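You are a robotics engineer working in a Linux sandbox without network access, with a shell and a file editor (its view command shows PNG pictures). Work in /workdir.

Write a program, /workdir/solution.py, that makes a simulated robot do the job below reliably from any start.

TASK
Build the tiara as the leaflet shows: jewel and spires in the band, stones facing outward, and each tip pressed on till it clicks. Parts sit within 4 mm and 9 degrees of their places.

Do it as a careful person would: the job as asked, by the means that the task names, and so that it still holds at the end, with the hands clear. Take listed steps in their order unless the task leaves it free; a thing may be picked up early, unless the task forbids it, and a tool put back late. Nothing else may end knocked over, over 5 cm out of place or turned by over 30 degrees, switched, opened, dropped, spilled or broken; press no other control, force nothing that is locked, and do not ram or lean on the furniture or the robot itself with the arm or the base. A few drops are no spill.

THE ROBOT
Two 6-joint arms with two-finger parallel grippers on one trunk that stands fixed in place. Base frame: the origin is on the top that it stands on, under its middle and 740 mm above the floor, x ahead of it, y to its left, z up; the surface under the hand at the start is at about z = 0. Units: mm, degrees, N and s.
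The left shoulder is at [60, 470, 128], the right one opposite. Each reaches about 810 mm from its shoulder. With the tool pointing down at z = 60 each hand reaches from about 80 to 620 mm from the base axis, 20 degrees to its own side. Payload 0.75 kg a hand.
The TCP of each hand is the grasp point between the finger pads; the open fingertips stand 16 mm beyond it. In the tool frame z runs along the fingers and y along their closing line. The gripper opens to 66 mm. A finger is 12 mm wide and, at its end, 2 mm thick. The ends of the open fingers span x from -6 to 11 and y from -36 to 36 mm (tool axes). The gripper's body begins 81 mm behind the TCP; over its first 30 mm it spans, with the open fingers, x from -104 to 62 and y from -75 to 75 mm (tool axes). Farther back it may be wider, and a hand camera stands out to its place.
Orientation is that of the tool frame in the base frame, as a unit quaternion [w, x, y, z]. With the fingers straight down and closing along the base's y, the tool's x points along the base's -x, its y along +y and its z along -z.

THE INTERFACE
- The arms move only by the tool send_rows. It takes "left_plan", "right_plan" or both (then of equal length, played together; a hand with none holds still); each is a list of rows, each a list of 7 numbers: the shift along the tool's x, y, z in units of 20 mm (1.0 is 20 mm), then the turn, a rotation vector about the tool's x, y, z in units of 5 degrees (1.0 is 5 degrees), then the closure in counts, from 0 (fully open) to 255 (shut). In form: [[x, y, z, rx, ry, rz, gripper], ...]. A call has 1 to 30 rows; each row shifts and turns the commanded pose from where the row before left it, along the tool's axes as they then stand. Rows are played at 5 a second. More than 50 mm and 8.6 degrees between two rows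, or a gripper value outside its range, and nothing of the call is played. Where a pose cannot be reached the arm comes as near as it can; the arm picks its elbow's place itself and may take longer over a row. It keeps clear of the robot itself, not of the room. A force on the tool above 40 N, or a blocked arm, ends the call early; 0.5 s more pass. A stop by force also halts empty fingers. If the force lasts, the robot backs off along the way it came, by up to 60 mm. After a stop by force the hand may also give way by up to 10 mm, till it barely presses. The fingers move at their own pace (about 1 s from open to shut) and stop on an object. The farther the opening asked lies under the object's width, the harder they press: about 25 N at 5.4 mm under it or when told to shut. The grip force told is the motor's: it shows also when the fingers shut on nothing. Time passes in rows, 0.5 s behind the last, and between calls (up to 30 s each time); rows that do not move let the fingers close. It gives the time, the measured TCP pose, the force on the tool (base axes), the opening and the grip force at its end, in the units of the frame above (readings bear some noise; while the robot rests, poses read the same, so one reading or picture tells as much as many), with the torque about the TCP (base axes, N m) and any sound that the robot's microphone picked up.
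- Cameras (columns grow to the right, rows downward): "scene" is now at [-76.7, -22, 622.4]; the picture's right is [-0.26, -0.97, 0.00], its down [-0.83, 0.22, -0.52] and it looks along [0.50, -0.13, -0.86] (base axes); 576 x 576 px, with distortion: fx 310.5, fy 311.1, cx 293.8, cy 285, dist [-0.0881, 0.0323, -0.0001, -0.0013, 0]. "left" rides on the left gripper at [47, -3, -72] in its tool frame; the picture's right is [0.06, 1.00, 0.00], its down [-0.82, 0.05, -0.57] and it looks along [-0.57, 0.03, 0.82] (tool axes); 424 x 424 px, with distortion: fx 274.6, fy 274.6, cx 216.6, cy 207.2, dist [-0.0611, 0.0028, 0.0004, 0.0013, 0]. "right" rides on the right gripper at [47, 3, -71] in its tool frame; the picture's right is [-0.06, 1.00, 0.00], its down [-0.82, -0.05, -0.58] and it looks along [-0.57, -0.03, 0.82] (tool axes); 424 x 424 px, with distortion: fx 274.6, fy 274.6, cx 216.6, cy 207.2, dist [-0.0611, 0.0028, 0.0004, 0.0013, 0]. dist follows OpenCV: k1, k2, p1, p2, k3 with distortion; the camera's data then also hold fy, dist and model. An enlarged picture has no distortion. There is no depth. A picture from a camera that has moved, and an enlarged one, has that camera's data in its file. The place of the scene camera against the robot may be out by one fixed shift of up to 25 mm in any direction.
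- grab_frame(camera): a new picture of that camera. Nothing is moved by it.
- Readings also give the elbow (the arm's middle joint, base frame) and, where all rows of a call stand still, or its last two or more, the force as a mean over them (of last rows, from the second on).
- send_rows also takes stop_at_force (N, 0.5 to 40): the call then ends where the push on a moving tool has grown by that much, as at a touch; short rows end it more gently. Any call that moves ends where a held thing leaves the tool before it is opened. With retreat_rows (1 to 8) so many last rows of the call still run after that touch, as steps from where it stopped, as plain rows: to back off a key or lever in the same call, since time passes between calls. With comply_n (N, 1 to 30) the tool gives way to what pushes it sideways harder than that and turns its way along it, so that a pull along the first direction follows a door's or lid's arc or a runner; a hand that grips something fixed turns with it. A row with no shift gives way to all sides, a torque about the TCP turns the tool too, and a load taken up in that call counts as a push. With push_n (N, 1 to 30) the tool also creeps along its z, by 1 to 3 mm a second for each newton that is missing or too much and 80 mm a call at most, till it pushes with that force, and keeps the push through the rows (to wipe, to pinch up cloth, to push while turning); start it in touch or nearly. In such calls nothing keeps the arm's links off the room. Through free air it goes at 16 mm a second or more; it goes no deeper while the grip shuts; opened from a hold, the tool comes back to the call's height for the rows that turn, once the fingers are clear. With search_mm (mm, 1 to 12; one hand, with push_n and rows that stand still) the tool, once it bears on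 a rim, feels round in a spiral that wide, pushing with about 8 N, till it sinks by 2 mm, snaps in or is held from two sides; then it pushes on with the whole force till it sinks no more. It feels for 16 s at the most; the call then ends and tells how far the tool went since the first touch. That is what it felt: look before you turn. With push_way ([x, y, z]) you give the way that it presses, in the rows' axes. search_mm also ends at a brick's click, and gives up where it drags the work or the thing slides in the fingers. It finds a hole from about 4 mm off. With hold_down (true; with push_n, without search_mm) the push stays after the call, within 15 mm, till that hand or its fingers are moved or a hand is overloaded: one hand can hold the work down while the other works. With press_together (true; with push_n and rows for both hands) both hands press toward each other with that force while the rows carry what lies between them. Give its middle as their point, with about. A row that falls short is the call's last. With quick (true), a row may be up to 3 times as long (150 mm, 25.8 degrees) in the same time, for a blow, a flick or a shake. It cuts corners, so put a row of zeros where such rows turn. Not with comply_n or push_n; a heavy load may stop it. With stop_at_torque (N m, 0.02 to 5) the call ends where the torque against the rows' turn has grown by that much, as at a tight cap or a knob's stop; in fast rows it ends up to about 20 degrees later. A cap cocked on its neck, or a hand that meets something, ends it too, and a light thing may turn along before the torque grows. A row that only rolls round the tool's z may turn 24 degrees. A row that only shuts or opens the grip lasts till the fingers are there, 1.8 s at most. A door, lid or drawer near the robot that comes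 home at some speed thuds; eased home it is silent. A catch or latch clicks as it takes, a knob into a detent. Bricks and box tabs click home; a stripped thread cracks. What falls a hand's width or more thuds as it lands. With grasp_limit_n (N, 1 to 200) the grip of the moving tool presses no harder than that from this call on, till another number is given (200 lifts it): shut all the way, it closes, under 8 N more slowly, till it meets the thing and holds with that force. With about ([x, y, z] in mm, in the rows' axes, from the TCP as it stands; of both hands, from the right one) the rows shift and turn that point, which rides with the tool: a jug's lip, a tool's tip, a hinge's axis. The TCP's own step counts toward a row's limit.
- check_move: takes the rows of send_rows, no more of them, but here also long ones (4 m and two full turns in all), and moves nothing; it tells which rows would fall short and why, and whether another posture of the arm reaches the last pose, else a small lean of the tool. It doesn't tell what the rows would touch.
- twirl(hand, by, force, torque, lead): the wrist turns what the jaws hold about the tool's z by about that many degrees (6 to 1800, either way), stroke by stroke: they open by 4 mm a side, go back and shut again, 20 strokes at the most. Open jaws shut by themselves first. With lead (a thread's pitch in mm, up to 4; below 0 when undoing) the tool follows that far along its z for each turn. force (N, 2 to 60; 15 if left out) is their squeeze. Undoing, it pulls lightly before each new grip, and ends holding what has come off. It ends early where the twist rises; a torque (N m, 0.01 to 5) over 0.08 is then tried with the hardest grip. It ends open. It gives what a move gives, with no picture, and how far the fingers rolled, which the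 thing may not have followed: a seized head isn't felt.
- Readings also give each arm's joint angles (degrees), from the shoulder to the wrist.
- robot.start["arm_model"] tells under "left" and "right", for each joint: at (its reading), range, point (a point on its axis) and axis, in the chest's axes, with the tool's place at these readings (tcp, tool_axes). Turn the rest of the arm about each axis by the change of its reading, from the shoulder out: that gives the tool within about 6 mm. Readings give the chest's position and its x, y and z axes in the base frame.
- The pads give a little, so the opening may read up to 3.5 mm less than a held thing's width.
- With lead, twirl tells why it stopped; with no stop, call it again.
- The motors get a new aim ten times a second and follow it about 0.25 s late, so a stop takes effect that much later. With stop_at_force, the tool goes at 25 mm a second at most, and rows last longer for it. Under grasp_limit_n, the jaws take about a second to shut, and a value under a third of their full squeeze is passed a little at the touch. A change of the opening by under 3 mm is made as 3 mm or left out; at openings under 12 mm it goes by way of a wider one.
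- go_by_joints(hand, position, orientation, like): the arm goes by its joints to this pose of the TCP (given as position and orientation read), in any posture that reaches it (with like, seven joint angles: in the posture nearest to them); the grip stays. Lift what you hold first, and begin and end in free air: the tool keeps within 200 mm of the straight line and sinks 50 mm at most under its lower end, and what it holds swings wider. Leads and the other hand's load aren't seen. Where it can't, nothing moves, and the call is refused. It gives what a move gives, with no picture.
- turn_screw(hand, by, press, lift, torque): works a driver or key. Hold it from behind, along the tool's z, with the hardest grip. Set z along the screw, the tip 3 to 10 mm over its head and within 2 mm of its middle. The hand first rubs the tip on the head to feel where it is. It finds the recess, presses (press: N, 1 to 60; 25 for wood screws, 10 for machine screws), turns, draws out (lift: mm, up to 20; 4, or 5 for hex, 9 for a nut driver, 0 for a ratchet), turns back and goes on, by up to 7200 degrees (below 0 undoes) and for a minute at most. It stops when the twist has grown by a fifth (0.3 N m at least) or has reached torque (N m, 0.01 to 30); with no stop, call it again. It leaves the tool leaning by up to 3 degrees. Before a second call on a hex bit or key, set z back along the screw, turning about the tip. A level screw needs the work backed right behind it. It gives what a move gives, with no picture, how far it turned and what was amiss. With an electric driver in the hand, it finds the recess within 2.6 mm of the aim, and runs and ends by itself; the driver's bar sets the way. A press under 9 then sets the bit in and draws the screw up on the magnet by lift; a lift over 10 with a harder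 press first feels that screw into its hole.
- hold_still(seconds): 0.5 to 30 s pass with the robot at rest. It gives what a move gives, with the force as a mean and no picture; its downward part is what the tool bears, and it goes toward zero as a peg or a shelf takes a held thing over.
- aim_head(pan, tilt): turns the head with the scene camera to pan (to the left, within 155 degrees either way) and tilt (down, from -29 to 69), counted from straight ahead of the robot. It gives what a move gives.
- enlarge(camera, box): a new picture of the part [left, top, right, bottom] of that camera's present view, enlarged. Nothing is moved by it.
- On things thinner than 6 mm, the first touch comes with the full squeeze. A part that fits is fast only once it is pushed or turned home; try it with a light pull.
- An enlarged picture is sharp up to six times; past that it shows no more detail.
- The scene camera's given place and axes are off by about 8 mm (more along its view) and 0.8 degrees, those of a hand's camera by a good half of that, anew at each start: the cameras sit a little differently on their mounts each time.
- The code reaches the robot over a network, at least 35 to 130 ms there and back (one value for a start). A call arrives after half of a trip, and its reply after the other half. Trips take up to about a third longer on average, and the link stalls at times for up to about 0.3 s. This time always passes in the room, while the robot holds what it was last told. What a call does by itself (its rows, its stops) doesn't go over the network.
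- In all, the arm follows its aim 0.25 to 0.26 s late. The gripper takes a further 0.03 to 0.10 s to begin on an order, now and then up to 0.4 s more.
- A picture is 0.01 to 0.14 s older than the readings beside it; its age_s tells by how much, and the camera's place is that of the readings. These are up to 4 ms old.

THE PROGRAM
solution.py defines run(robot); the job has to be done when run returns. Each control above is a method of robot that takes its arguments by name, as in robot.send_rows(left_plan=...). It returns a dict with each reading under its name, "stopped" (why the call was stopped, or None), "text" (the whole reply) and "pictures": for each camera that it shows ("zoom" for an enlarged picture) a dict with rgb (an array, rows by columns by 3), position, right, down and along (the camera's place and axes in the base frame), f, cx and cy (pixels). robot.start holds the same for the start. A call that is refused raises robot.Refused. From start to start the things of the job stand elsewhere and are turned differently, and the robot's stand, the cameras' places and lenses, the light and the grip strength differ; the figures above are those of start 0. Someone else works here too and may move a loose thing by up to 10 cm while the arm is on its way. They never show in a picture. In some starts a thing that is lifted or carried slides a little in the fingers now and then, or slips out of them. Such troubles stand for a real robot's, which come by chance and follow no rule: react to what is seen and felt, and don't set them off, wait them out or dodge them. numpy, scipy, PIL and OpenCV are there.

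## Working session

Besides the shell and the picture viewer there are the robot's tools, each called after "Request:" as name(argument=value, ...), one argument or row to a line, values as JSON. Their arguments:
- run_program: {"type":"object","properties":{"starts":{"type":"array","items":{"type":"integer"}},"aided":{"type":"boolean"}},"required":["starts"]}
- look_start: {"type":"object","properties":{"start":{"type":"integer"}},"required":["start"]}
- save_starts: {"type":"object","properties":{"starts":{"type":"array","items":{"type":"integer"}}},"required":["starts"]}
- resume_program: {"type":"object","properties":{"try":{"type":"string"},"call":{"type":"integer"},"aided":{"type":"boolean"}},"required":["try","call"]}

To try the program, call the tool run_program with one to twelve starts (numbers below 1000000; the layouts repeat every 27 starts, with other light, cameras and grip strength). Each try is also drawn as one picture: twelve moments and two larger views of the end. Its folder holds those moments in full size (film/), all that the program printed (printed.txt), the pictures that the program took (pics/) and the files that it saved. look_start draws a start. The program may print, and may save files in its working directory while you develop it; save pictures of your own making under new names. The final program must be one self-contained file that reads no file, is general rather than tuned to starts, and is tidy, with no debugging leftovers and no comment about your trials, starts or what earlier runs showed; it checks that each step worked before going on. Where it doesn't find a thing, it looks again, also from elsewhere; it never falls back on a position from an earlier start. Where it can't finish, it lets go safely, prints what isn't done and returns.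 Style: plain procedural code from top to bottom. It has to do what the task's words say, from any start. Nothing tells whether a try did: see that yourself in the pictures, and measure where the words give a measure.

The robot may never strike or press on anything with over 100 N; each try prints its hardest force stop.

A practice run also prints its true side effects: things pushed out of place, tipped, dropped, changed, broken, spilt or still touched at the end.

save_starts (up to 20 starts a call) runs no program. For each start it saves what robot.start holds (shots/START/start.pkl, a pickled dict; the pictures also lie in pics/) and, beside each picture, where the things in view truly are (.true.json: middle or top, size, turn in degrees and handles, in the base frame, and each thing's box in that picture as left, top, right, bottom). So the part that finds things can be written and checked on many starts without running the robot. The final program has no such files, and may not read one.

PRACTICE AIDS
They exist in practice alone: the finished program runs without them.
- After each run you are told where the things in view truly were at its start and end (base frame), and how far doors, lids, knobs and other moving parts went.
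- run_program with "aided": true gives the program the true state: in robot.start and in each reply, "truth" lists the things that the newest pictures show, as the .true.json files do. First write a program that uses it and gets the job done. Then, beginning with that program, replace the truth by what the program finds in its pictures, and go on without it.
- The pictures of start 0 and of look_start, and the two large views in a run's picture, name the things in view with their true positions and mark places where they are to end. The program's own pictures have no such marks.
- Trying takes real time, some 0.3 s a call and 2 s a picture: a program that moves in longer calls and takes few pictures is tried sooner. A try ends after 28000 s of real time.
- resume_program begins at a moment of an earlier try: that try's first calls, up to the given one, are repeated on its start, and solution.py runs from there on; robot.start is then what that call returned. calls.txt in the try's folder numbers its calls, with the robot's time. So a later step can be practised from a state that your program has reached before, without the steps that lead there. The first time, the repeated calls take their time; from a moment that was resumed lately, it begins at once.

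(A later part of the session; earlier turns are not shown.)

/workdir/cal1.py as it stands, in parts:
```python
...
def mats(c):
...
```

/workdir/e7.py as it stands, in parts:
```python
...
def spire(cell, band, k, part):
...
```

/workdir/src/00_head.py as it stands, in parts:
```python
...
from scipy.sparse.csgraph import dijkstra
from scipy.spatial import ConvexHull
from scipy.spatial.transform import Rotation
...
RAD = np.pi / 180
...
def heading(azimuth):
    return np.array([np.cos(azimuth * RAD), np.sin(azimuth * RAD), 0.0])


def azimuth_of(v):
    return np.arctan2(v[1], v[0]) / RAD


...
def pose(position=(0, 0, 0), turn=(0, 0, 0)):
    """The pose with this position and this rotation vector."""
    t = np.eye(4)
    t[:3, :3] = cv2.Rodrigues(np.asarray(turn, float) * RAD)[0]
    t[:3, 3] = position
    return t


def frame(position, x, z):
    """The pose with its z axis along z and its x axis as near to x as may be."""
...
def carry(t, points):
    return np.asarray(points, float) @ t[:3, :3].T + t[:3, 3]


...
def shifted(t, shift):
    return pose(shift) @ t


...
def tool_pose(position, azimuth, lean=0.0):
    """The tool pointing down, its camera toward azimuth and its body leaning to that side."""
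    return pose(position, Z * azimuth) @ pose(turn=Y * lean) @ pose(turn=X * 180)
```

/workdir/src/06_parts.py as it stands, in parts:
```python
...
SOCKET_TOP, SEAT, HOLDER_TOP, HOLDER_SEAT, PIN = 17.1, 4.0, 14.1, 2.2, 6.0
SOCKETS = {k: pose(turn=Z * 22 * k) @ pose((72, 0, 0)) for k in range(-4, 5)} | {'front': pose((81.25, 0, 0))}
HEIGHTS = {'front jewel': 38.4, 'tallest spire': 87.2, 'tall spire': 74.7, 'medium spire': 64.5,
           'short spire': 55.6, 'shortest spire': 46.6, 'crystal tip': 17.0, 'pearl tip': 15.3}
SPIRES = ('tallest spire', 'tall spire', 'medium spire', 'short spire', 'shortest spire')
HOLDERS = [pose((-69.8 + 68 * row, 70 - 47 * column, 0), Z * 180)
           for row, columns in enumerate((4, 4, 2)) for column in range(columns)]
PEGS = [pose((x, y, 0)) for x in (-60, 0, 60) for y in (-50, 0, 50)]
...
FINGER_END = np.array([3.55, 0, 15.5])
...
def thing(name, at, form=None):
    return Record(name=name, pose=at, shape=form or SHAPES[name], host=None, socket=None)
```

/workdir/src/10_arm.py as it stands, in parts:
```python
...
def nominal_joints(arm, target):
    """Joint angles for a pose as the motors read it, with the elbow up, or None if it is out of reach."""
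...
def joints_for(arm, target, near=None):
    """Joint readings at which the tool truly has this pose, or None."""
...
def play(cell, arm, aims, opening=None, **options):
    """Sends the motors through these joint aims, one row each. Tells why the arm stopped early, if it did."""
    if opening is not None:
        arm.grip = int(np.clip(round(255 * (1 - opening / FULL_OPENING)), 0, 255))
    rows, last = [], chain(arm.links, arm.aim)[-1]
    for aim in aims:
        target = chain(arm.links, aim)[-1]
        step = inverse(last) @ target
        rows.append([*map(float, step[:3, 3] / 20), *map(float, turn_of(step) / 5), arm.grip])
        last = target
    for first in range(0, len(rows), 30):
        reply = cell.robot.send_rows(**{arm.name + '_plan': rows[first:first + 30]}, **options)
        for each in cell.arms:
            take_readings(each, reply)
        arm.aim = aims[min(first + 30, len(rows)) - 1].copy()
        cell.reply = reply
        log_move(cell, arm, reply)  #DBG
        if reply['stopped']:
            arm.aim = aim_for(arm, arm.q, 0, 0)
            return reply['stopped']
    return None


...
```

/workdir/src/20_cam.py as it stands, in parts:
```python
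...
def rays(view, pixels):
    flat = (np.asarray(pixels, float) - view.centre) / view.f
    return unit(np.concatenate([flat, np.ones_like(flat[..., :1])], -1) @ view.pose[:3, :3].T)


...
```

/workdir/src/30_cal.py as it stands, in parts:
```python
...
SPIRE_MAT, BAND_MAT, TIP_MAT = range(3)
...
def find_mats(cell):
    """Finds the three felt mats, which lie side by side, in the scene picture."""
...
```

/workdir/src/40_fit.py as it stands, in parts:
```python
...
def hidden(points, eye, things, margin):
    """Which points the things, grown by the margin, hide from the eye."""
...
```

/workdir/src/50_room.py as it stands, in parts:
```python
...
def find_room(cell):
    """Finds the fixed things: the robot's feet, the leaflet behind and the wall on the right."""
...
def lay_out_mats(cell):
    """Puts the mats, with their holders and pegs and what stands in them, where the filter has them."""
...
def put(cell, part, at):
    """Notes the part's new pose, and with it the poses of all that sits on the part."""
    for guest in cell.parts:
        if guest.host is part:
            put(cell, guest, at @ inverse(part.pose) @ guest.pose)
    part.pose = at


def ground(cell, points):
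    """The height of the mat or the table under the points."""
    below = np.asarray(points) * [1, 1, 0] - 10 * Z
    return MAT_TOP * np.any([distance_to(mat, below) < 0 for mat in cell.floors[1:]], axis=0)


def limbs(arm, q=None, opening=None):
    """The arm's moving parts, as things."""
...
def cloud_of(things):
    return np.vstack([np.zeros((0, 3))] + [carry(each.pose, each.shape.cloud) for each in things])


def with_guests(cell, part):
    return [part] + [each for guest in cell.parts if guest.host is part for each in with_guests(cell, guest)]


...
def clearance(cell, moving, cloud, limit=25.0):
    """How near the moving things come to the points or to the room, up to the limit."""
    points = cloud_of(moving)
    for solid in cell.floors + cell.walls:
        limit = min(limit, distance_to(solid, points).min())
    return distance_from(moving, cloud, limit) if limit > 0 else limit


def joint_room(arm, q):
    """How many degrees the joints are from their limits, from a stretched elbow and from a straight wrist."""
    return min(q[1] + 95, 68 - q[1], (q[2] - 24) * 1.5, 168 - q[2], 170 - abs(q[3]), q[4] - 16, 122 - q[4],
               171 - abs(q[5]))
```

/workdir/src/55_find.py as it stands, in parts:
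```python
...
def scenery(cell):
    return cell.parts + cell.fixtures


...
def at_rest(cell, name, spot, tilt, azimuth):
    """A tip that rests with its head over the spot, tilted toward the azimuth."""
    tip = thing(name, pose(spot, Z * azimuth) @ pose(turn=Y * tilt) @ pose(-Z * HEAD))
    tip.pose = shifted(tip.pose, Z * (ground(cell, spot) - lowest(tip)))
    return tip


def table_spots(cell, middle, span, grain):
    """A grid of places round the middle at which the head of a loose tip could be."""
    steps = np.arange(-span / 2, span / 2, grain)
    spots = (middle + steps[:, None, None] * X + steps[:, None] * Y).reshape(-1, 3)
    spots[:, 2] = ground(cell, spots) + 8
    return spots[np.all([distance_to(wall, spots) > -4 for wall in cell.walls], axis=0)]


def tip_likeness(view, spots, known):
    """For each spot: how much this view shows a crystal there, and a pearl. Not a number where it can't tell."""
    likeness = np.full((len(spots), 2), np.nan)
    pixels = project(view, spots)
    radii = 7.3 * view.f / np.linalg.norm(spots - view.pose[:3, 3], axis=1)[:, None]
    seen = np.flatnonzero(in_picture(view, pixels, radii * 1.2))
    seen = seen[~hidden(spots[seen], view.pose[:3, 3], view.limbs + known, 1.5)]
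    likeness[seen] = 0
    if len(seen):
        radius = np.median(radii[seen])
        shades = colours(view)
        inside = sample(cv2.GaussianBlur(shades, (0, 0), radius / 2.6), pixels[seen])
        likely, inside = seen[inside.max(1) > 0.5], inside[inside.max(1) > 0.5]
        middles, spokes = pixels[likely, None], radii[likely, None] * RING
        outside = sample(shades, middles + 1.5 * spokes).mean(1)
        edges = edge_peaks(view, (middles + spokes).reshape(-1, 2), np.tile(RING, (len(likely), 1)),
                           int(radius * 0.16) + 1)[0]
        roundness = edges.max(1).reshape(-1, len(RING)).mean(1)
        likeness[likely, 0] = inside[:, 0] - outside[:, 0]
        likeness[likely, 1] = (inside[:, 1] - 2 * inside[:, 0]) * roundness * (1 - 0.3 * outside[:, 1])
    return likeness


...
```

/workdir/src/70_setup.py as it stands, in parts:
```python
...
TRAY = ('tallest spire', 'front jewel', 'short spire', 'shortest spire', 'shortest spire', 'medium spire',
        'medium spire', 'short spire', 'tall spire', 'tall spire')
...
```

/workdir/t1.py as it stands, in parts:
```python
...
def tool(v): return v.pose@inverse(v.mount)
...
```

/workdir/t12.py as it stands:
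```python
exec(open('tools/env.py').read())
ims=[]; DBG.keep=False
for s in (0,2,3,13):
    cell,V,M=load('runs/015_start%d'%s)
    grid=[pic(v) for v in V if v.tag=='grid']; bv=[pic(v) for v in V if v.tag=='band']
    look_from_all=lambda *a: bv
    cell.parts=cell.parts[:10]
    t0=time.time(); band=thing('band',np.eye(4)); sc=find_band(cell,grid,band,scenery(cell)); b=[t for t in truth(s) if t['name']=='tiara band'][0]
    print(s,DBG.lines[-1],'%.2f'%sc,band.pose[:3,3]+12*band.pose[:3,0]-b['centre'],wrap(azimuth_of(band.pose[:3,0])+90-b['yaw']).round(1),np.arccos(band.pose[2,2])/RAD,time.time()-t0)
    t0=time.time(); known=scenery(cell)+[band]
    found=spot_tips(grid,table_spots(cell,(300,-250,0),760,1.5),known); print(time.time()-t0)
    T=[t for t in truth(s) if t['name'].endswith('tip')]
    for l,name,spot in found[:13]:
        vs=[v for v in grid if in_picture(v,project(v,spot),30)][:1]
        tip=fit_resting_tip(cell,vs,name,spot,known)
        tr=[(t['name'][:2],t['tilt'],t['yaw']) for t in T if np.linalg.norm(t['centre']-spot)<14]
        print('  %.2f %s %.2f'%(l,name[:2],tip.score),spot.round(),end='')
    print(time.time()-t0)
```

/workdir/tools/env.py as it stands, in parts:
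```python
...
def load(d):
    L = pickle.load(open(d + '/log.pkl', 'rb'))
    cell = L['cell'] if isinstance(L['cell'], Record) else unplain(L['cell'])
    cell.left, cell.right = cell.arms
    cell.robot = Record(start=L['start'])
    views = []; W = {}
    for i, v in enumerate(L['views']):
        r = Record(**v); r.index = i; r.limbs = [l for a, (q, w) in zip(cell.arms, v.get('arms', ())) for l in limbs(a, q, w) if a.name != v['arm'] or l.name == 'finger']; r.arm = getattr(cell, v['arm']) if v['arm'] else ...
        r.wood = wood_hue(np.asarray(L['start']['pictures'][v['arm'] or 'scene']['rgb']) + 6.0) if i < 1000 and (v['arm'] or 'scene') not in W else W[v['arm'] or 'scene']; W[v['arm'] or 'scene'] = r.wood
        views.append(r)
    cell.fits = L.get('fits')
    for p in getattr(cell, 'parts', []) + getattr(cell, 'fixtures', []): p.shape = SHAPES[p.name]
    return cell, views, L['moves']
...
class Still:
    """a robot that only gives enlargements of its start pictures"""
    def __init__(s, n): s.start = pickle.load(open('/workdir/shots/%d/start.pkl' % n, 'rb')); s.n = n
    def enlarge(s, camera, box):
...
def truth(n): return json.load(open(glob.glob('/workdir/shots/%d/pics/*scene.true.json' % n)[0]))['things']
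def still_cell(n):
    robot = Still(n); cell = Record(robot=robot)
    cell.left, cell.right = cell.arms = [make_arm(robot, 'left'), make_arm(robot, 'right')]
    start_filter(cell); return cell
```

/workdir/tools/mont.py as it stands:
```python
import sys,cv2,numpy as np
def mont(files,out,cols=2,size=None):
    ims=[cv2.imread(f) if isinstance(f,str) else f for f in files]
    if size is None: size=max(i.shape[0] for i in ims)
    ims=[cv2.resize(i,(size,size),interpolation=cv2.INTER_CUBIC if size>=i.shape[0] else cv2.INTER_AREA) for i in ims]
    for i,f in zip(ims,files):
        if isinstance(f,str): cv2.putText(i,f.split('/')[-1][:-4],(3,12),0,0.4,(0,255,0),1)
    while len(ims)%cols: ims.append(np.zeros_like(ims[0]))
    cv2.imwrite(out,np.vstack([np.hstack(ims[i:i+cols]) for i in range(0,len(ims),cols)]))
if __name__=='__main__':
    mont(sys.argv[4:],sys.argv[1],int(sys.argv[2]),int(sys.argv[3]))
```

```bash
cd /workdir; export OMP_NUM_THREADS=1; cat > tools/ed.py <<'E'
def sub(f,a,b):
    f=f if '/' in f or f.endswith('.py') else __import__('glob').glob('/workdir/src/%s*.py'%f)[0]
    s=open(f).read(); assert s.count(a)>=1,(f,a); open(f,'w').write(s.replace(a,b))
def func(f,name,text):
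    """replaces a whole top-level function"""
    import re
    f=__import__('glob').glob('/workdir/src/%s*.py'%f)[0]; s=open(f).read()
    m=re.search(r'^def %s\(.*?(?=^\S|\Z)'%name,s,re.S|re.M); assert m,name
    open(f,'w').write(s[:m.start()]+(text.strip('\n')+'\n\n\n' if text.strip() else '')+s[m.end():])
E
python - <<'E'
import sys; sys.path.insert(0,'tools')
from ed import *
sub('55',"""    seen = seen[~hidden(spots[seen], view.pose[:3, 3], view.limbs + known, 1.5)]
""","""    seen = seen[~hidden(spots[seen] + 7 * rays(view, pixels[seen]), view.pose[:3, 3], view.limbs + known, 1.0)]
""")
E
python t12.py | cut -c1-400
cat > src/65_plan.py <<'E'
# ---------------------------------------------------------------- choosing grasps
# A grasp is the tool's pose in the part's frame, with the opening on the way in and a merit of its own.
# Ease tells how well a pose of the tool suits fine work: it runs up to EASY, and below zero it won't do.

EASY = 5.0
PAD = np.array([3.55, 0, 12.7])
SPINS = [pose(turn=Z * angle) for angle in range(0, 360, 15)]


def grasp_at(point, azimuth, lean, opening, merit, touch=PAD):
    return Record(tool=tool_pose(point, azimuth, lean) @ pose(-touch), opening=opening, merit=merit)


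def grasps_for(part):
    if part.name == 'band':
        taken = [guest for guest in SOCKETS if guest == 'front' or guest == 0]
        return [Record(tool=socket @ tool_pose(Z * 5, side, lean) @ pose(-FINGER_END), opening=opening,
                       merit=opening / 20 - abs(lean) / 30 - abs(abs(k) - 2) / 8)
                for k, socket in SOCKETS.items() if k not in taken
                for side in (90, -90) for lean in (0, 20, -20, 35, -35) for opening in (24, 16)]
    if part.name in TIPS:
        return [grasp_at(Z * HEAD, azimuth, sign * lean, opening, sign * 0.3 + opening / 6 - abs(lean - 20) / 18)
                for azimuth, sign in ((0, 1), (180, -1)) for opening in (24, 19)
                for lean in (0, 15, 25, 35, 45, 52, 60, 75, 90, 105, 120, 135, 150)]
    middle, opening = ((2.5, 0, 27), 22) if part.name == 'front jewel' else (Z * (HEIGHTS[part.name] - 16), 16)
    return [grasp_at(middle, side, lean, opening, -abs(lean - 20) / 25)
            for side in (90, -90) for lean in (-35, -20, 0, 15, 25, 35, 45, 55)]


def alike_poses(part, at):
    """The poses in which the part looks as it does in this one."""
    if part.name not in TIPS:
        return [at]
    level = frame(at[:3, 3], Z + X / 100, at[:3, 2]) if abs(at[2, 2]) < 0.98 else frame(at[:3, 3], X, at[:3, 2])
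    return [level @ spin for spin in SPINS]


def reach_ease(arm, target):
    """The ease of the joints at this pose of the tool and a little above it."""
    if target[2, 2] > -0.45 or abs(target[2, 1]) > 0.52:
        return -1.0
    ease = EASY - 6 * max(abs(target[2, 1]) - 0.05, 0)
    for rise in (0, 30):
        q = nominal_joints(arm, shifted(target, Z * rise))
        if q is None:
            return -1.0
        ease = min(ease, (joint_room(arm, q) - 2) / 3, (q[2] - 22) / 10, (q[4] - 12) / 7)
    return ease


def best_pose(cell, arm, places, grasp, cloud, least):
    """Of these poses of the part, the one where the grasp is easiest, as (ease, pose), if that is over least."""
    best = (least, None)
    for ease, k in sorted(((reach_ease(arm, at @ grasp.tool), k) for k, at in enumerate(places)), reverse=True):
        if ease <= best[0] + 0.2 * (best[1] is not None):
            break
        q = joints_for(arm, places[k] @ grasp.tool)
        if q is not None:
            body = limbs(arm, q, grasp.opening)
            ease = min(ease, 2 * clearance(cell, body[:2], cloud, 2) + 1.5)
            if ease > best[0]:
                ease = min(ease, (clearance(cell, body[2:], cloud, 16) - 4) / 2)
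            if ease > best[0]:
                best = (ease, places[k])
    return best


def plan_move(cell, part, goals, arms=None, grasps=None, least=0.3):
    """The best way for an arm to take the part to one of the goals, or None."""
    best = None
    starts = alike_poses(part, part.pose)
    goals = [at for goal in goals for at in alike_poses(part, goal)]
    for arm in arms or (cell.right, cell.left):
        cloud = cloud_of(others_than(cell, part))
        for grasp in sorted(grasps or grasps_for(part), key=lambda grasp: -grasp.merit):
            need = max(least, best.worth - grasp.merit + 0.05) if best else least
            if need >= EASY or not any(reach_ease(arm, goal @ grasp.tool) > need for goal in goals):
                continue
            at_start, start = best_pose(cell, arm, starts, grasp, cloud, need)
            at_goal, goal = (0, None) if start is None else best_pose(cell, arm, goals, grasp, cloud, need)
            if goal is not None:
                ease = min(at_start, at_goal)
                best = Record(part=part, arm=arm, grasp=grasp, start=start, goal=goal, ease=ease,
                              worth=ease + grasp.merit)
    return best
E
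python - <<'E'
import sys; sys.path.insert(0,'tools')
from ed import *
func('50','obstacles','''
def others_than(cell, *parts):
    """All that stands about, but for these parts and what sits on them."""
    but = [id(each) for part in parts if part for each in with_guests(cell, part)]
    return [each for each in cell.fixtures + cell.parts if id(each) not in but]


def other_arm(cell, arm):
    return cell.left if arm is cell.right else cell.right


def obstacles(cell, arm):
    """Points on all that stands about, and on the other arm."""
    return cloud_of(others_than(cell, arm.load) + limbs(other_arm(cell, arm)))
''')
E
cat > t13.py <<'E'
exec(open('tools/env.py').read())
def make(n):
    cell=still_cell(n); cell.parts=[]
    T=truth(n); ok=find_mats(cell); ok2=ok and find_room(cell)
    if not ok2: return None
    cell.fixtures = [thing('holder', np.eye(4)) for _ in HOLDERS] + [thing('peg', np.eye(4)) for _ in PEGS]
    cell.parts = [thing(name, pose(Z * HOLDER_SEAT)) for name in TRAY]
    for part, holder in zip(cell.parts, cell.fixtures): part.host = holder
    lay_out_mats(cell); return cell
SL=[('front jewel','front')]+[(SPIRES[abs(k)],k) for k in (0,1,-1,2,-2,3,-3,4,-4)]
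def build(cell,at):
    saved=[(p.pose,p.host) for p in cell.parts]; band=thing('band',at); cell.parts.append(band); out=[]
    for name,k in SL:
        c=[p for p in cell.parts if p.name==name and p.host is not band]
        seat=lambda k: at@SOCKETS[k]@pose(Z*SEAT)
        P=[plan_move(cell,p,[seat(k)]) for p in c]
        if len(c)==2:
            Q=[plan_move(cell,p,[seat(-k)]) for p in c[::-1]]
            i=np.argmax([min(a.worth if a else -9,b.worth if b else -9) for a,b in zip(P,Q)])
        else: i=0
        out.append('%s%.1f'%(P[i].arm.name[0],P[i].ease) if P[i] else ' ---')
        c[i].pose,c[i].host=seat(k),band
    cell.parts.pop()
    for p,(a,h) in zip(cell.parts,saved): p.pose,p.host=a,h
    return out
if __name__=='__main__':
  for n in map(int,sys.argv[1:]):
    cell=make(n)
    if cell is None: print(n,'no cell'); continue
    m=cell.mats[BAND_MAT][:3,3]; print(n,m.round(),cell.mats[0][:3,3].round())
    for d in ((-15,10),):
        for az in (160,180,200,220,240):
            t0=time.time(); o=build(cell,pose(m+[*d,0.1],Z*az)); print('  ',d,az,*o,'%.1fs'%(time.time()-t0))
E
python t13.py 0 3 5 8
```

```text
0 [0 v0] band ring 0.64 [ 393 -142   18] 100 0.48 [-3.29  0.44 -8.51] -0.1 0.28470527498632703 0.9759225845336914
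1.9892396926879883
  0.96 cr 0.61 [ 192. -177.   16.]  0.95 cr 0.49 [ 392. -423.    8.]  0.93 pe 0.87 [ 223. -111.   16.]  0.93 cr 0.64 [ 349. -345.   16.]  0.91 cr 0.52 [ 208. -314.   16.]  0.84 pe 0.79 [ 289. -350.   16.]  0.82 cr 0.55 [ 348. -430.    8.]  0.73 pe 0.62 [ 362. -402.    8.]  0.70 pe 0.50 [ 235. -412.    8.]  0.37 pe 0.26 [ 211. -330.   16.]4.415517091751099
2 [0 v0] band ring 0.72 [ 189 -109   18] 170 0.48 [-2.21  0.71 -8.37] -0.4 7.268243102100218 0.9288411140441895
1.862091064453125
  0.97 cr 0.51 [ 138. -321.    8.]  0.92 cr 0.59 [ 228. -306.   16.]  0.91 cr 0.52 [ 262. -420.    8.]  0.90 cr 0.43 [ 124. -238.    8.]  0.82 pe 0.85 [ 338. -147.   16.]  0.73 pe 0.59 [ 414. -356.    8.]  0.68 pe 0.41 [ 216. -429.    8.]  0.68 pe 0.34 [ 349. -416.    8.]  0.60 cr 0.61 [ 340. -290.   16.]  0.37 pe 0.54 [176. -26.  16.]4.334903717041016
3 [0 v0] band ring 0.73 [ 348 -202   18] 100 0.45 [-6.66 -0.44 -8.44] 0.1 0.1799336805252737 0.9046714305877686
2.0726213455200195
  0.97 cr 0.35 [ 307. -464.    8.]  0.94 pe 0.87 [ 230. -207.   16.]  0.88 cr 0.48 [ 145. -214.    8.]  0.87 cr 0.58 [ 346. -418.   16.]  0.81 cr 0.28 [ 168. -324.    8.]  0.76 cr 0.66 [ 256. -339.   16.]  0.63 pe 0.63 [ 240. -506.    8.]  0.62 pe 0.36 [ 412. -466.    8.]  0.59 pe 0.41 [ 205. -474.    8.]  0.39 pe 0.36 [ 228. -122.   16.]  0.38 pe 0.42 [ 229. -104.   16.]  0.38 pe 0.37 [242.  99. 
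13 [0 v0] band ring 0.66 [ 399 -184   18] 260 0.45 [-0.6  -7.91 -8.94] -0.9 0.3039591017046768 0.8838670253753662
1.9987211227416992
  0.91 cr 0.53 [ 349. -375.   16.]  0.90 cr 0.55 [ 320. -504.    8.]  0.89 pe 0.80 [ 361. -446.   16.]  0.84 cr 0.56 [ 262. -156.   16.]  0.83 cr 0.61 [ 244. -234.   16.]  0.81 pe 0.77 [ 178. -208.    8.]  0.79 cr 0.51 [ 212. -477.    8.]  0.67 pe 0.48 [ 356. -496.    8.]  0.65 pe 0.35 [ 468. -434.    8.]  0.38 pe 0.38 [ 220. -110.   16.]4.394068241119385
0 [ 315. -102.    8.] [352. 117.   8.]
   (-15, 10) 160 l4.0 l4.7 l1.9 l5.0 r4.1 l3.2 r4.1 l3.0 r4.5 l2.2 0.6s
   (-15, 10) 180 l3.7 l4.5 r3.0 l4.9 r4.1 l4.4 r4.1 l3.2 r4.5 l3.1 0.5s
   (-15, 10) 200 r3.8 l3.6 r3.0 l4.7 r4.1 l4.9 r4.1 l4.4 r4.5 l3.2 0.4s
   (-15, 10) 220 r3.8 l3.8 r3.0 l3.9 r4.1 l4.9 r4.1 l5.0 r5.0 l4.4 0.4s
   (-15, 10) 240 r3.8 l3.8 r3.0 l4.1 r4.1 l4.2 r4.1 l3.9 r4.0 l4.6 0.3s
3 [ 345. -169.    8.] [362.  57.   8.]
   (-15, 10) 160 r3.2 l2.7 r3.9 l2.9 r4.0 r2.0 r5.0 r2.2 r3.8 r4.5 0.4s
   (-15, 10) 180 r3.2 r3.6 r3.9 l4.9 r4.0 r2.0 r5.0 r2.2 r3.8 r4.5 0.4s
   (-15, 10) 200 r4.7 r3.8 r3.9 l3.1 r4.0 l2.9 r5.0 r2.2 r1.4 r4.5 0.3s
   (-15, 10) 220 r4.7 r3.8 r3.9 l2.1 r4.0 l3.3 r5.0 l2.9 r4.7 l1.7 0.4s
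   (-15, 10) 240 r4.7 r3.8 r2.9 l2.5 r2.5 l2.5 r5.0 l3.4 r4.7 l2.9 0.4s
5 [ 286. -122.    8.] [264. 101.   8.]
   (-15, 10) 160 l4.0 l3.8 l1.9 l4.2 r4.1 l3.1 r4.6 r3.4 r2.8 r4.1 0.4s
   (-15, 10) 180 l3.2 l3.8 r3.2 l4.6 r4.9 l3.8 r4.6 l3.1 r2.8 r4.1 0.4s
   (-15, 10) 200 r3.8 l3.1 r3.2 l4.4 r4.9 l3.8 r4.6 l3.9 r5.0 l3.0 0.4s
   (-15, 10) 220 r4.2 r3.3 r3.2 l3.4 r4.9 l3.8 r4.6 l3.9 r3.2 l3.7 0.4s
   (-15, 10) 240 r4.2 r3.3 r3.2 l3.5 r4.9 l3.7 r5.0 l3.1 r3.2 l3.8 0.3s
8 [242. -89.   8.] [288. 135.   8.]
   (-15, 10) 160 l4.0 l4.9 l1.9 l5.0 r3.9 l4.9 r4.3 l4.2 r4.7 l4.2 0.5s
   (-15, 10) 180 l4.0 l4.4 r2.8 l5.0 r4.0 l5.0 r5.0 l4.6 r4.7 l4.2 0.4s
   (-15, 10) 200 l3.7 l4.4 r2.8 l4.8 r4.0 l5.0 r5.0 l4.6 r4.7 l4.7 0.4s
   (-15, 10) 220 r3.8 l3.3 r2.8 l5.0 r4.0 l4.7 r5.0 l4.6 r1.7 l4.7 0.4s
   (-15, 10) 240 r3.8 r3.0 r2.8 l3.7 r4.0 l4.2 r4.7 l4.6 l3.3 l4.7 0.4s
```

```bash
cd /workdir; export OMP_NUM_THREADS=1; python - <<'E'
import sys; sys.path.insert(0,'tools')
from ed import *
sub('10',"        cell.reply = reply\n","        cell.reply = reply\n        cell.sounds += str(reply.get('heard', ''))\n")
sub('65',"sign * 0.3 + opening / 6 - abs(lean - 20) / 18)","sign * 0.3 + opening / 6 - abs(lean - 20) / 60)")
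sub('65',"    ease = EASY - 6 * max(abs(target[2, 1]) - 0.05, 0)\n","    ease = EASY - 6 * max(abs(target[2, 1]) - 0.05, 0) - 5 * max(target[2, 2] + 0.9, 0)\n")
sub('65',"""        taken = [guest for guest in SOCKETS if guest == 'front' or guest == 0]
        return [Record(tool=socket @ tool_pose(Z * 5, side, lean) @ pose(-FINGER_END), opening=opening,
                       merit=opening / 20 - abs(lean) / 30 - abs(abs(k) - 2) / 8)
                for k, socket in SOCKETS.items() if k not in taken
                for side in (90, -90) for lean in (0, 20, -20, 35, -35) for opening in (24, 16)]
""","""        return [grasp_at(carry(SOCKETS[k], Z * 5), 22 * k + side, lean, opening,
                         opening / 20 - abs(lean) / 30 - abs(abs(k) - 2) / 8, FINGER_END)
                for k in (-4, -3, -2, -1, 1, 2, 3, 4) for side in (90, -90) for lean in (0, 20, -20, 35, -35)
                for opening in (26, 17)]
""")
sub('65',"    for arm in arms or (cell.right, cell.left):\n        cloud = cloud_of(others_than(cell, part))\n","    cloud = cloud_of(others_than(cell, part))\n    for arm in cell.arms[::-1]:\n")
sub('65',"def plan_move(cell, part, goals, arms=None, grasps=None, least=0.3):","def plan_move(cell, part, goals, least=0.3):")
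sub('65',"sorted(grasps or grasps_for(part)","sorted(grasps_for(part)")
open('src/65_plan.py','a').write('''

def loose(cell, name):
    return [part for part in cell.parts if part.name == name and part.socket is None]


def built_in(cell, name, socket):
    return next((part for part in cell.parts if part.name == name and part.socket == socket), None)


def seat_in(cell, socket):
    return cell.band.pose @ SOCKETS[socket] @ pose(Z * SEAT)


def seat_on(spire):
    return spire.pose @ pose(Z * (HEIGHTS[spire.name] - PIN))


def worth(plan):
    return plan.worth if plan else -9.0


def plan_insertion(cell, name, socket):
    """Plans for the part that suits this socket best, with an eye to its twin and the opposite socket."""
    parts = loose(cell, name)
    plans = [plan_move(cell, part, [seat_in(cell, socket)]) for part in parts]
    if len(parts) == 2 and all(plans):
        twins = [worth(plan_move(cell, part, [seat_in(cell, -socket)])) for part in parts[::-1]]
        return plans[np.argmax(np.minimum([plan.worth for plan in plans], twins))]
    return max(plans, key=worth, default=None)


def ease_of_building(cell, at):
    """How easily the jewel and the spires that are still loose could be put in, with the band at this pose."""
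    copies = {id(part): Record(**vars(part)) for part in cell.parts
              if part.name not in TIPS or part.host is not None}
    for part in copies.values():
        part.host = copies.get(id(part.host), part.host)
    trial = Record(**vars(cell) | {'parts': list(copies.values()), 'band': copies[id(cell.band)]})
    put(trial, trial.band, at)
    eases = [EASY]
    for name, socket in INSERTIONS:
        if not built_in(trial, name, socket):
            plan = plan_insertion(trial, name, socket)
            eases.append(plan.ease if plan else -1)
            if plan:
                plan.part.pose, plan.part.socket = plan.goal, socket
    return min(eases) + np.mean(eases) / 2


def free_spots(cell, tip):
    """A few level places in easy reach where a tip can be put down with room around it."""
    handy = cell.right.links[0][:3, 3] * [1, 1, 0] + 300 * heading(27)
    spots = table_spots(cell, handy, 340, 10)
    level = np.ptp([ground(cell, spots + 16 * heading(azimuth)) for azimuth in range(0, 360, 45)], axis=0) == 0
    spots = spots[level & (np.linalg.norm(spots - cell.site[:3, 3], axis=1) > BAND_ROOM + 15)]
    room = cKDTree(cloud_of(others_than(cell, tip))[:, :2]).query(spots[:, :2])[0]
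    merits = np.minimum(room, 32) - 0.08 * np.linalg.norm(spots - handy, axis=1)
    chosen = []
    for spot in spots[np.argsort(-merits)]:
        if len(chosen) < 3 and all(np.linalg.norm(spot - other) > 30 for other in chosen):
            chosen.append(spot)
    return chosen


def plan_laying_out(cell, tip):
    """Plans to put a tip down where it is easy to take, if possible so that it can go on a spire from there."""
    spots = free_spots(cell, tip)
    if tip.pose[2, 2] > 0.7:
        return plan_move(cell, tip, [at_rest(cell, tip.name, spot, 0, 0).pose for spot in spots])
    cloud = cloud_of(others_than(cell, tip))
    slanted = grasp_at(Z * HEAD, 0, 45, 24, 0)
    lying = [at_rest(cell, tip.name, spot, 90, azimuth).pose for spot in spots for azimuth in range(0, 360, 30)]
    handy = [at for at in lying if best_pose(cell, cell.right, alike_poses(tip, at), slanted, cloud, 2)[0] > 2]
    tilt = np.arccos(tip.pose[2, 2]) / RAD
    return plan_move(cell, tip, handy) or plan_move(
        cell, tip, [at_rest(cell, tip.name, spots[0], tilt, azimuth).pose for azimuth in range(0, 360, 30)])
''')
sub('00',"import ConvexHull","import ConvexHull, cKDTree")
sub('06',"HOLDERS = [","""INSERTIONS = [('front jewel', 'front')] + [(SPIRES[abs(k)], k) for k in (0, 1, -1, 2, -2, 3, -3, 4, -4)]
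PRESSINGS = [('crystal tip', k) for k in (0, 2, -2, 4, -4)] + [('pearl tip', k) for k in (1, -1, 3, -3)]
HOLDERS = [""")
sub('65',"EASY = 5.0\n","EASY = 5.0\nBAND_ROOM = 112.0\n")
E
cat > t14.py <<'E'
exec(open('t13.py').read().split("if __name__")[0])
rng=np.random.default_rng(0)
for n in map(int,sys.argv[1:]):
    cell=make(n)
    if cell is None: print(n,'no cell'); continue
    m=cell.mats[BAND_MAT][:3,3]; cell.site=pose(m+[-15,10,.1],Z*210); cell.band=thing('band',cell.site); cell.parts.append(cell.band)
    for name,k in INSERTIONS:
        p=loose(cell,name)[0]; p.pose,p.socket,p.host=seat_in(cell,k),k,cell.band
    T=[t for t in truth(n) if t['name'].endswith('tip')]
    tips=[at_rest(cell,t['name'],np.array(t['centre'],float),t['tilt'],t['yaw']) for t in T]; cell.parts+=tips; out=[]
    for t,tr,k in zip(tips,T,(0,1,4,-3,-4)):
        if np.linalg.norm(t.pose[:3,3]-cell.site[:3,3])<BAND_ROOM: out.append('near'); continue
        t0=time.time(); p=plan_move(cell,t,[seat_on(built_in(cell,SPIRES[abs(k)],k))],1.0); t1=time.time()-t0
        if p: out.append('%d:%s%.1f/%d'%(tr['tilt'],p.arm.name[0],p.ease,np.arccos(-p.grasp.tool[2,2])/RAD))
        else:
            t0=time.time(); p=plan_laying_out(cell,t)
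            out.append('%d:RE%s(%.0fs,%.0fs)'%(tr['tilt'],'%.1f'%p.ease if p else 'FAIL %s'%tr['centre'],t1,time.time()-t0))
    print(n,*out,flush=True)
E
(python t14.py $(seq 0 13) > o1.txt 2>&1 & python t14.py $(seq 14 26) > o2.txt 2>&1; wait); cat o1.txt o2.txt
```

```text
0 90:r3.6/51 0:r5.0/14 90:r3.6/51 0:r3.3/25 90:RE2.1(0s,0s)
1 90:REFAIL [160.0, -315.0, 15.0](0s,1s) 0:r5.0/14 90:RE4.5(0s,0s) 0:r5.0/14 90:RE5.0(0s,0s)
2 90:r1.1/59 0:r4.8/14 90:RE5.0(0s,0s) 90:RE3.3(0s,0s) 90:r2.4/59
3 90:RE4.8(0s,0s) near 90:r3.0/59 0:r5.0/14 90:RE4.7(0s,0s)
4 90:RE5.0(0s,0s) 0:r5.0/14 90:r2.2/59 0:r5.0/25 90:r1.8/45
5 90:RE5.0(0s,0s) 0:r5.0/14 90:REFAIL [396.0, -137.0, 7.0](0s,0s) 90:RE0.9(0s,0s) 90:l1.2/45
6 90:REFAIL [282.0, -483.0, 7.0](0s,0s) 0:r5.0/25 90:RE5.0(0s,0s) 0:r5.0/14 0:r5.0/0
7 90:RE5.0(0s,0s) 0:r5.0/14 90:RE3.3(0s,1s) 0:r5.0/14 near
8 90:r3.1/51 0:r5.0/14 90:r3.6/51 0:r5.0/14 90:RE3.6(0s,0s)
9 90:REFAIL [205.0, -442.0, 15.0](0s,0s) 0:r5.0/14 90:r3.0/59 90:RE1.5(0s,0s) 90:r3.6/51
10 90:RE0.5(0s,0s) 0:r5.0/14 90:REFAIL [393.0, -123.0, 7.0](0s,1s) 0:r5.0/14 90:r4.0/45
11 90:REFAIL [216.0, -378.0, 15.0](0s,1s) 0:r4.9/14 90:RE4.9(0s,0s) 0:r5.0/14 90:r1.9/59
12 90:r3.6/51 0:r5.0/14 90:RE5.0(0s,0s) 0:r5.0/14 90:r3.6/51
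13 149:RE5.0(0s,0s) 0:r5.0/14 90:r3.3/51 0:r5.0/14 near
14 90:r3.0/59 0:r5.0/25 92:RE5.0(0s,0s) 90:r4.0/45 90:r3.6/51
15 90:r1.0/59 0:r5.0/14 90:RE0.4(0s,0s) 149:RE1.9(0s,0s) 90:RE5.0(0s,0s)
16 90:r3.6/51 0:r5.0/14 90:RE3.1(0s,0s) 0:r5.0/14 90:RE4.9(0s,0s)
17 149:RE4.9(0s,0s) 0:r5.0/14 90:r2.9/51 0:r5.0/14 90:RE4.6(0s,0s)
18 90:REFAIL [223.0, -318.0, 15.0](0s,1s) 0:r5.0/14 0:r5.0/14 0:r5.0/14 90:r3.2/45
19 90:RE4.8(0s,0s) 0:r5.0/14 90:RE3.1(0s,0s) 0:r5.0/14 90:r3.6/51
20 90:r1.1/59 0:r2.3/25 90:RE4.8(0s,0s) 0:r5.0/14 90:r1.5/59
21 90:r2.9/59 90:RE4.8(0s,0s) 90:r3.6/51 90:RE5.0(0s,0s) near
22 90:r3.6/51 90:RE5.0(0s,0s) 90:r1.8/51 0:r5.0/14 90:RE4.8(0s,0s)
23 90:r3.0/59 90:r3.6/51 90:r4.0/45 0:r5.0/14 90:r3.6/51
24 90:RE3.8(0s,0s) 0:r5.0/14 90:r3.6/51 0:r5.0/14 90:r3.0/59
25 90:r4.0/45 0:r5.0/14 90:RE0.6(0s,0s) 0:r5.0/14 90:r3.6/51
26 90:RE1.8(0s,0s) 0:r5.0/14 90:RE4.7(0s,0s) 0:r5.0/14 90:r3.6/51
```

```bash
cd /workdir; export OMP_NUM_THREADS=1; cat > t15.py <<'E'
exec(open('tools/env.py').read())
ims=[]
for n,c in ((1,(160,-315,15)),(5,(396,-137,7)),(6,(282,-483,7)),(9,(205,-442,15)),(10,(393,-123,7)),(11,(216,-378,15)),(18,(223,-318,15))):
    st=pickle.load(open('shots/%d/start.pkl'%n,'rb')); t=[t for t in truth(n) if tuple(t['centre'])==c][0]; b=t['box']
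    im=np.array(st['pictures']['scene']['rgb'])[:,:,::-1]; x,y=(b[0]+b[2])//2,(b[1]+b[3])//2
    im=cv2.resize(im[y-22:y+22,x-22:x+22],(308,308),interpolation=cv2.INTER_CUBIC); cv2.putText(im,str(n),(4,16),0,.6,(0,255,255),2); ims.append(im)
ims.append(0*ims[0]); cv2.imwrite('v/s.png',np.vstack([np.hstack(ims[:4]),np.hstack(ims[4:])]))
E
python t15.py
```

```text
Traceback (most recent call last):
  File "/workdir/t15.py", line 4, in <module>
    st=pickle.load(open('shots/%d/start.pkl'%n,'rb')); t=[t for t in truth(n) if tuple(t['centre'])==c][0]; b=t['box']
                                                                                                              ~^^^^^^^
KeyError: 'box'
```

View /workdir/v/s.png

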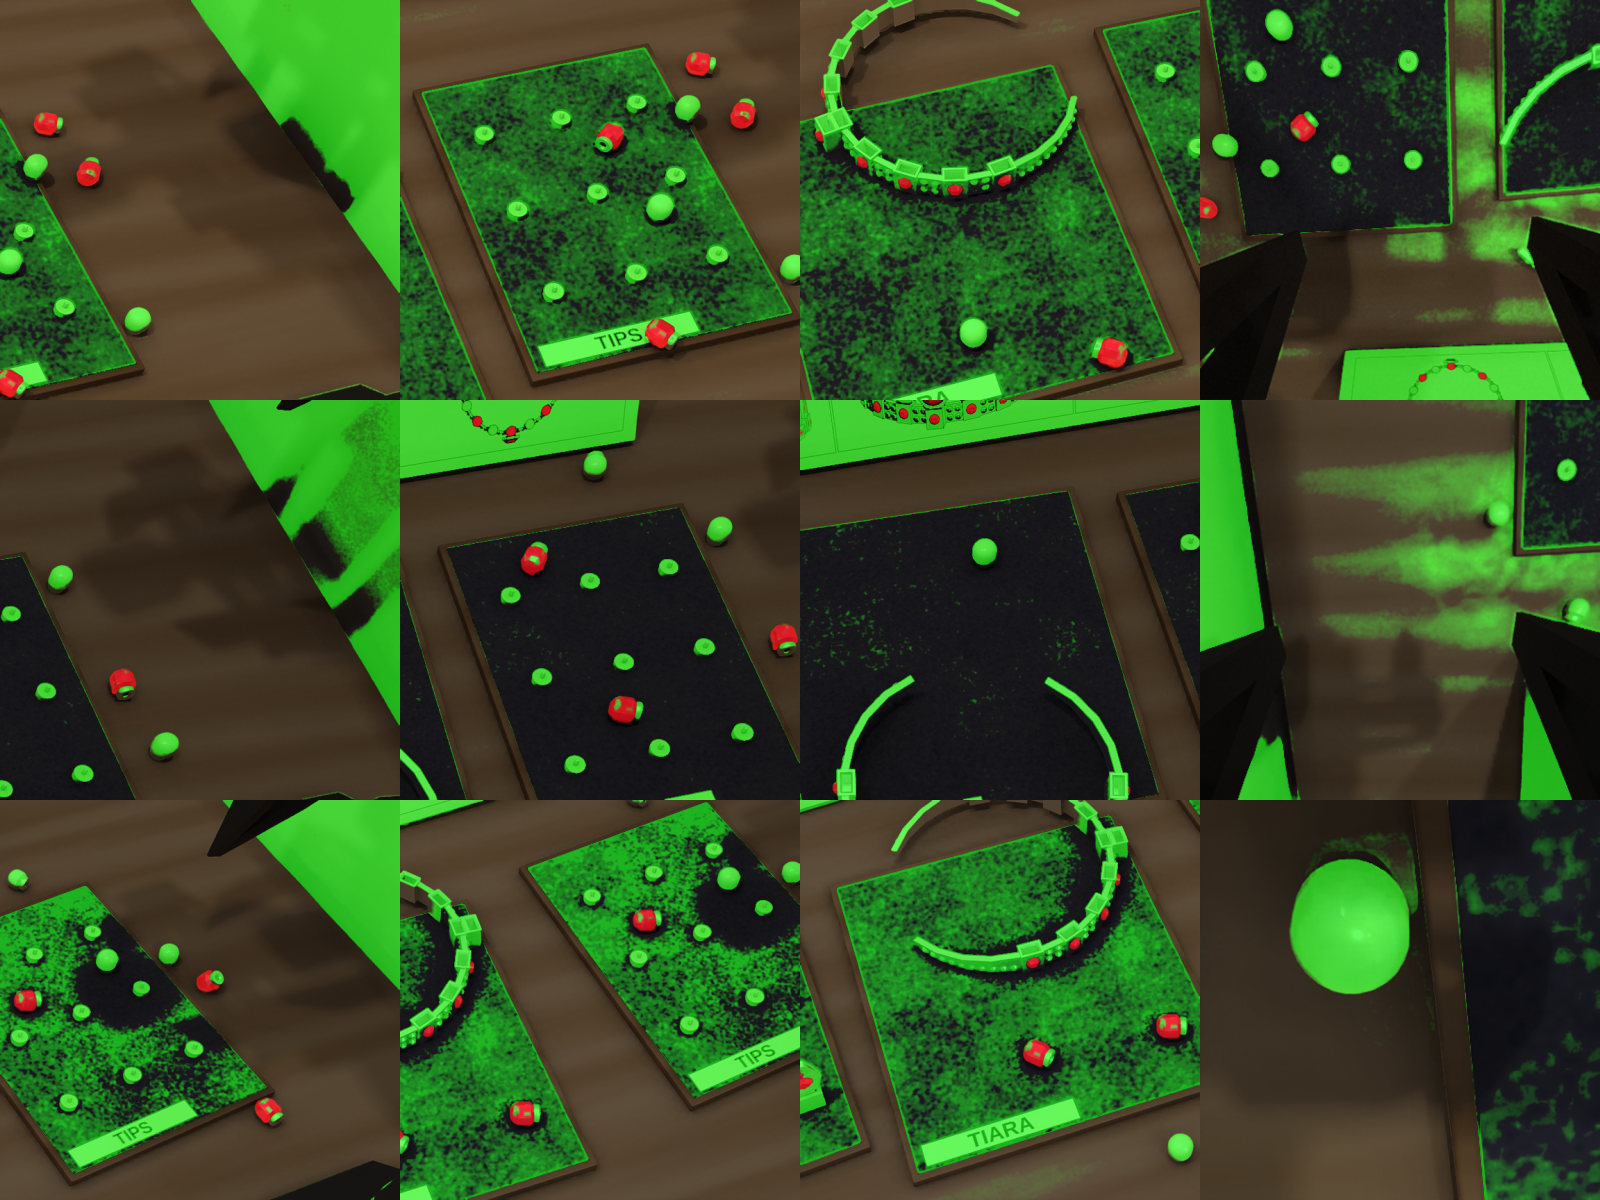

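```bash
cd /workdir; export OMP_NUM_THREADS=1; python - <<'E'
import sys; sys.path.insert(0,'tools')
from ed import *
sub('65',"def plan_move(cell, part, goals, least=0.3):","def plan_move(cell, part, goals, least=0.3, grasps=None):")
sub('65',"sorted(grasps_for(part)","sorted(grasps or grasps_for(part)")
sub('65',"""def alike_poses(""",'''def tight_grasps():
    """Grasps for a tip that is hemmed in: by the very ends of the fingers, off its middle, or by its two ends."""
    across = [grasp_at((0, aside, HEAD + along), azimuth, sign * lean, 20, 0.6 * depth - abs(along) / 6 - abs(aside) / 4,
                       FINGER_END - Z * depth)
              for azimuth, sign in ((0, 1), (180, -1)) for lean in (0, 30, 60, 75, 90, 105, 120, 150)
              for depth in (0.3, 1.6) for aside in (0, -2, 2) for along in (0, -4.5, 4.5)]
    ends = [Record(tool=pose(Z * (8.3 + aside), X * side) @ pose(turn=Y * lean) @ pose(-FINGER_END + Z * depth),
                   opening=opening, merit=0.6 * depth - 1.5 + opening / 20)
            for side in (90, -90) for lean in (0,) for depth in (1.2, 2.8) for opening in (28, 22) for aside in (0, -1, 1)]
    return across + ends


def alike_poses('''.replace(" @ pose(turn=Y * lean) @ pose(-FINGER_END + Z * depth)"," @ pose(Z * depth - FINGER_END)").replace(" for lean in (0,)",""))
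func('65','plan_laying_out','''
def plan_laying_out(cell, tip):
    """Plans to put a tip down where it is easy to take, if possible so that it can go on a spire from there."""
    spots = free_spots(cell, tip)
    tilt = np.arccos(np.clip(tip.pose[2, 2], -1, 1)) / RAD
    if tilt < 45:
        handy = anyhow = [at_rest(cell, tip.name, spot, 0, 0).pose for spot in spots]
    else:
        cloud, slanted = cloud_of(others_than(cell, tip)), grasp_at(Z * HEAD, 0, 45, 24, 0)
        lying = [at_rest(cell, tip.name, spot, 90, azimuth).pose for spot in spots for azimuth in range(0, 360, 30)]
        handy = [at for at in lying if best_pose(cell, cell.right, alike_poses(tip, at), slanted, cloud, 2.5)[0] > 2.5]
        anyhow = [at_rest(cell, tip.name, spots[0], tilt, azimuth).pose for azimuth in range(0, 360, 60)]
    return (plan_move(cell, tip, handy, 1.5) or plan_move(cell, tip, handy[:4] + anyhow, 1.5)
            or plan_move(cell, tip, handy[:2] + anyhow, 0.05, grasps_for(tip) + tight_grasps()))
''')
sub('65',"""            if need >= EASY or not any(reach_ease(arm, goal @ grasp.tool) > need for goal in goals):
                continue
            at_start, start = best_pose(cell, arm, starts, grasp, cloud, need)
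""","""            if need >= EASY:
                break
            at_start, start = best_pose(cell, arm, starts, grasp, cloud, need)
""")
E
cat > t14.py <<'E'
exec(open('t13.py').read().split("if __name__")[0])
rng=np.random.default_rng(int(sys.argv[1]))
for n in map(int,sys.argv[1:]):
    cell=make(n)
    if cell is None: print(n,'no cell'); continue
    m=cell.mats[BAND_MAT][:3,3]; cell.site=pose(m+[-15,10,.1],Z*210); cell.band=thing('band',cell.site); cell.parts.append(cell.band)
    for name,k in INSERTIONS:
        p=loose(cell,name)[0]; p.pose,p.socket,p.host=seat_in(cell,k),k,cell.band
    T=[t for t in truth(n) if t['name'].endswith('tip')]; out=[]; cnt=0; worst=0
    for tr in T*3:
        t=at_rest(cell,tr['name'],np.array(tr['centre'],float)+[*rng.normal(size=2)*6,0],tr['tilt'],rng.uniform(0,360))
        if np.linalg.norm(t.pose[:3,3]-cell.site[:3,3])<BAND_ROOM or clearance(cell,[t],cloud_of(scenery(cell)))<-0.2: continue
        cell.parts.append(t); t0=time.time(); p=plan_laying_out(cell,t); worst=max(worst,time.time()-t0); cnt+=1
        if not p or p.ease<1.5 or p.grasp.opening not in (24,19): out.append('%d:%s'%(tr['tilt'],'%.1f/%d'%(p.ease,p.grasp.opening) if p else 'FAIL %s az %d'%(carry(t.pose,Z*HEAD).round(),azimuth_of(t.pose[:3,2]))))
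        cell.parts.pop()
    print(n,cnt,'%.0fs'%worst,*out,flush=True)
E
(python t14.py $(seq 0 13) > o1.txt 2>&1 & python t14.py $(seq 14 26) > o2.txt 2>&1; wait); cat o1.txt o2.txt
```

```text
0 13 0s
1 15 0s
2 13 0s
3 12 0s 90:5.0/28
4 15 0s
5 13 1s 90:3.4/20 90:4.8/28
6 14 0s
7 10 0s
8 15 0s 90:5.0/28
9 14 1s 90:0.6/24 90:5.0/28 90:0.8/22
10 12 1s 90:1.4/22 90:4.7/20
11 13 1s 90:2.4/28
12 15 0s
13 11 1s 90:0.3/22
14 15 0s 92:5.0/28
15 10 1s 149:4.0/20
16 15 1s 90:3.7/22
17 13 0s
18 12 0s
19 15 0s
20 11 0s 90:4.8/28
21 14 0s
22 15 0s
23 15 0s
24 10 0s
25 15 1s 90:3.1/22
26 14 0s 90:4.8/28
```

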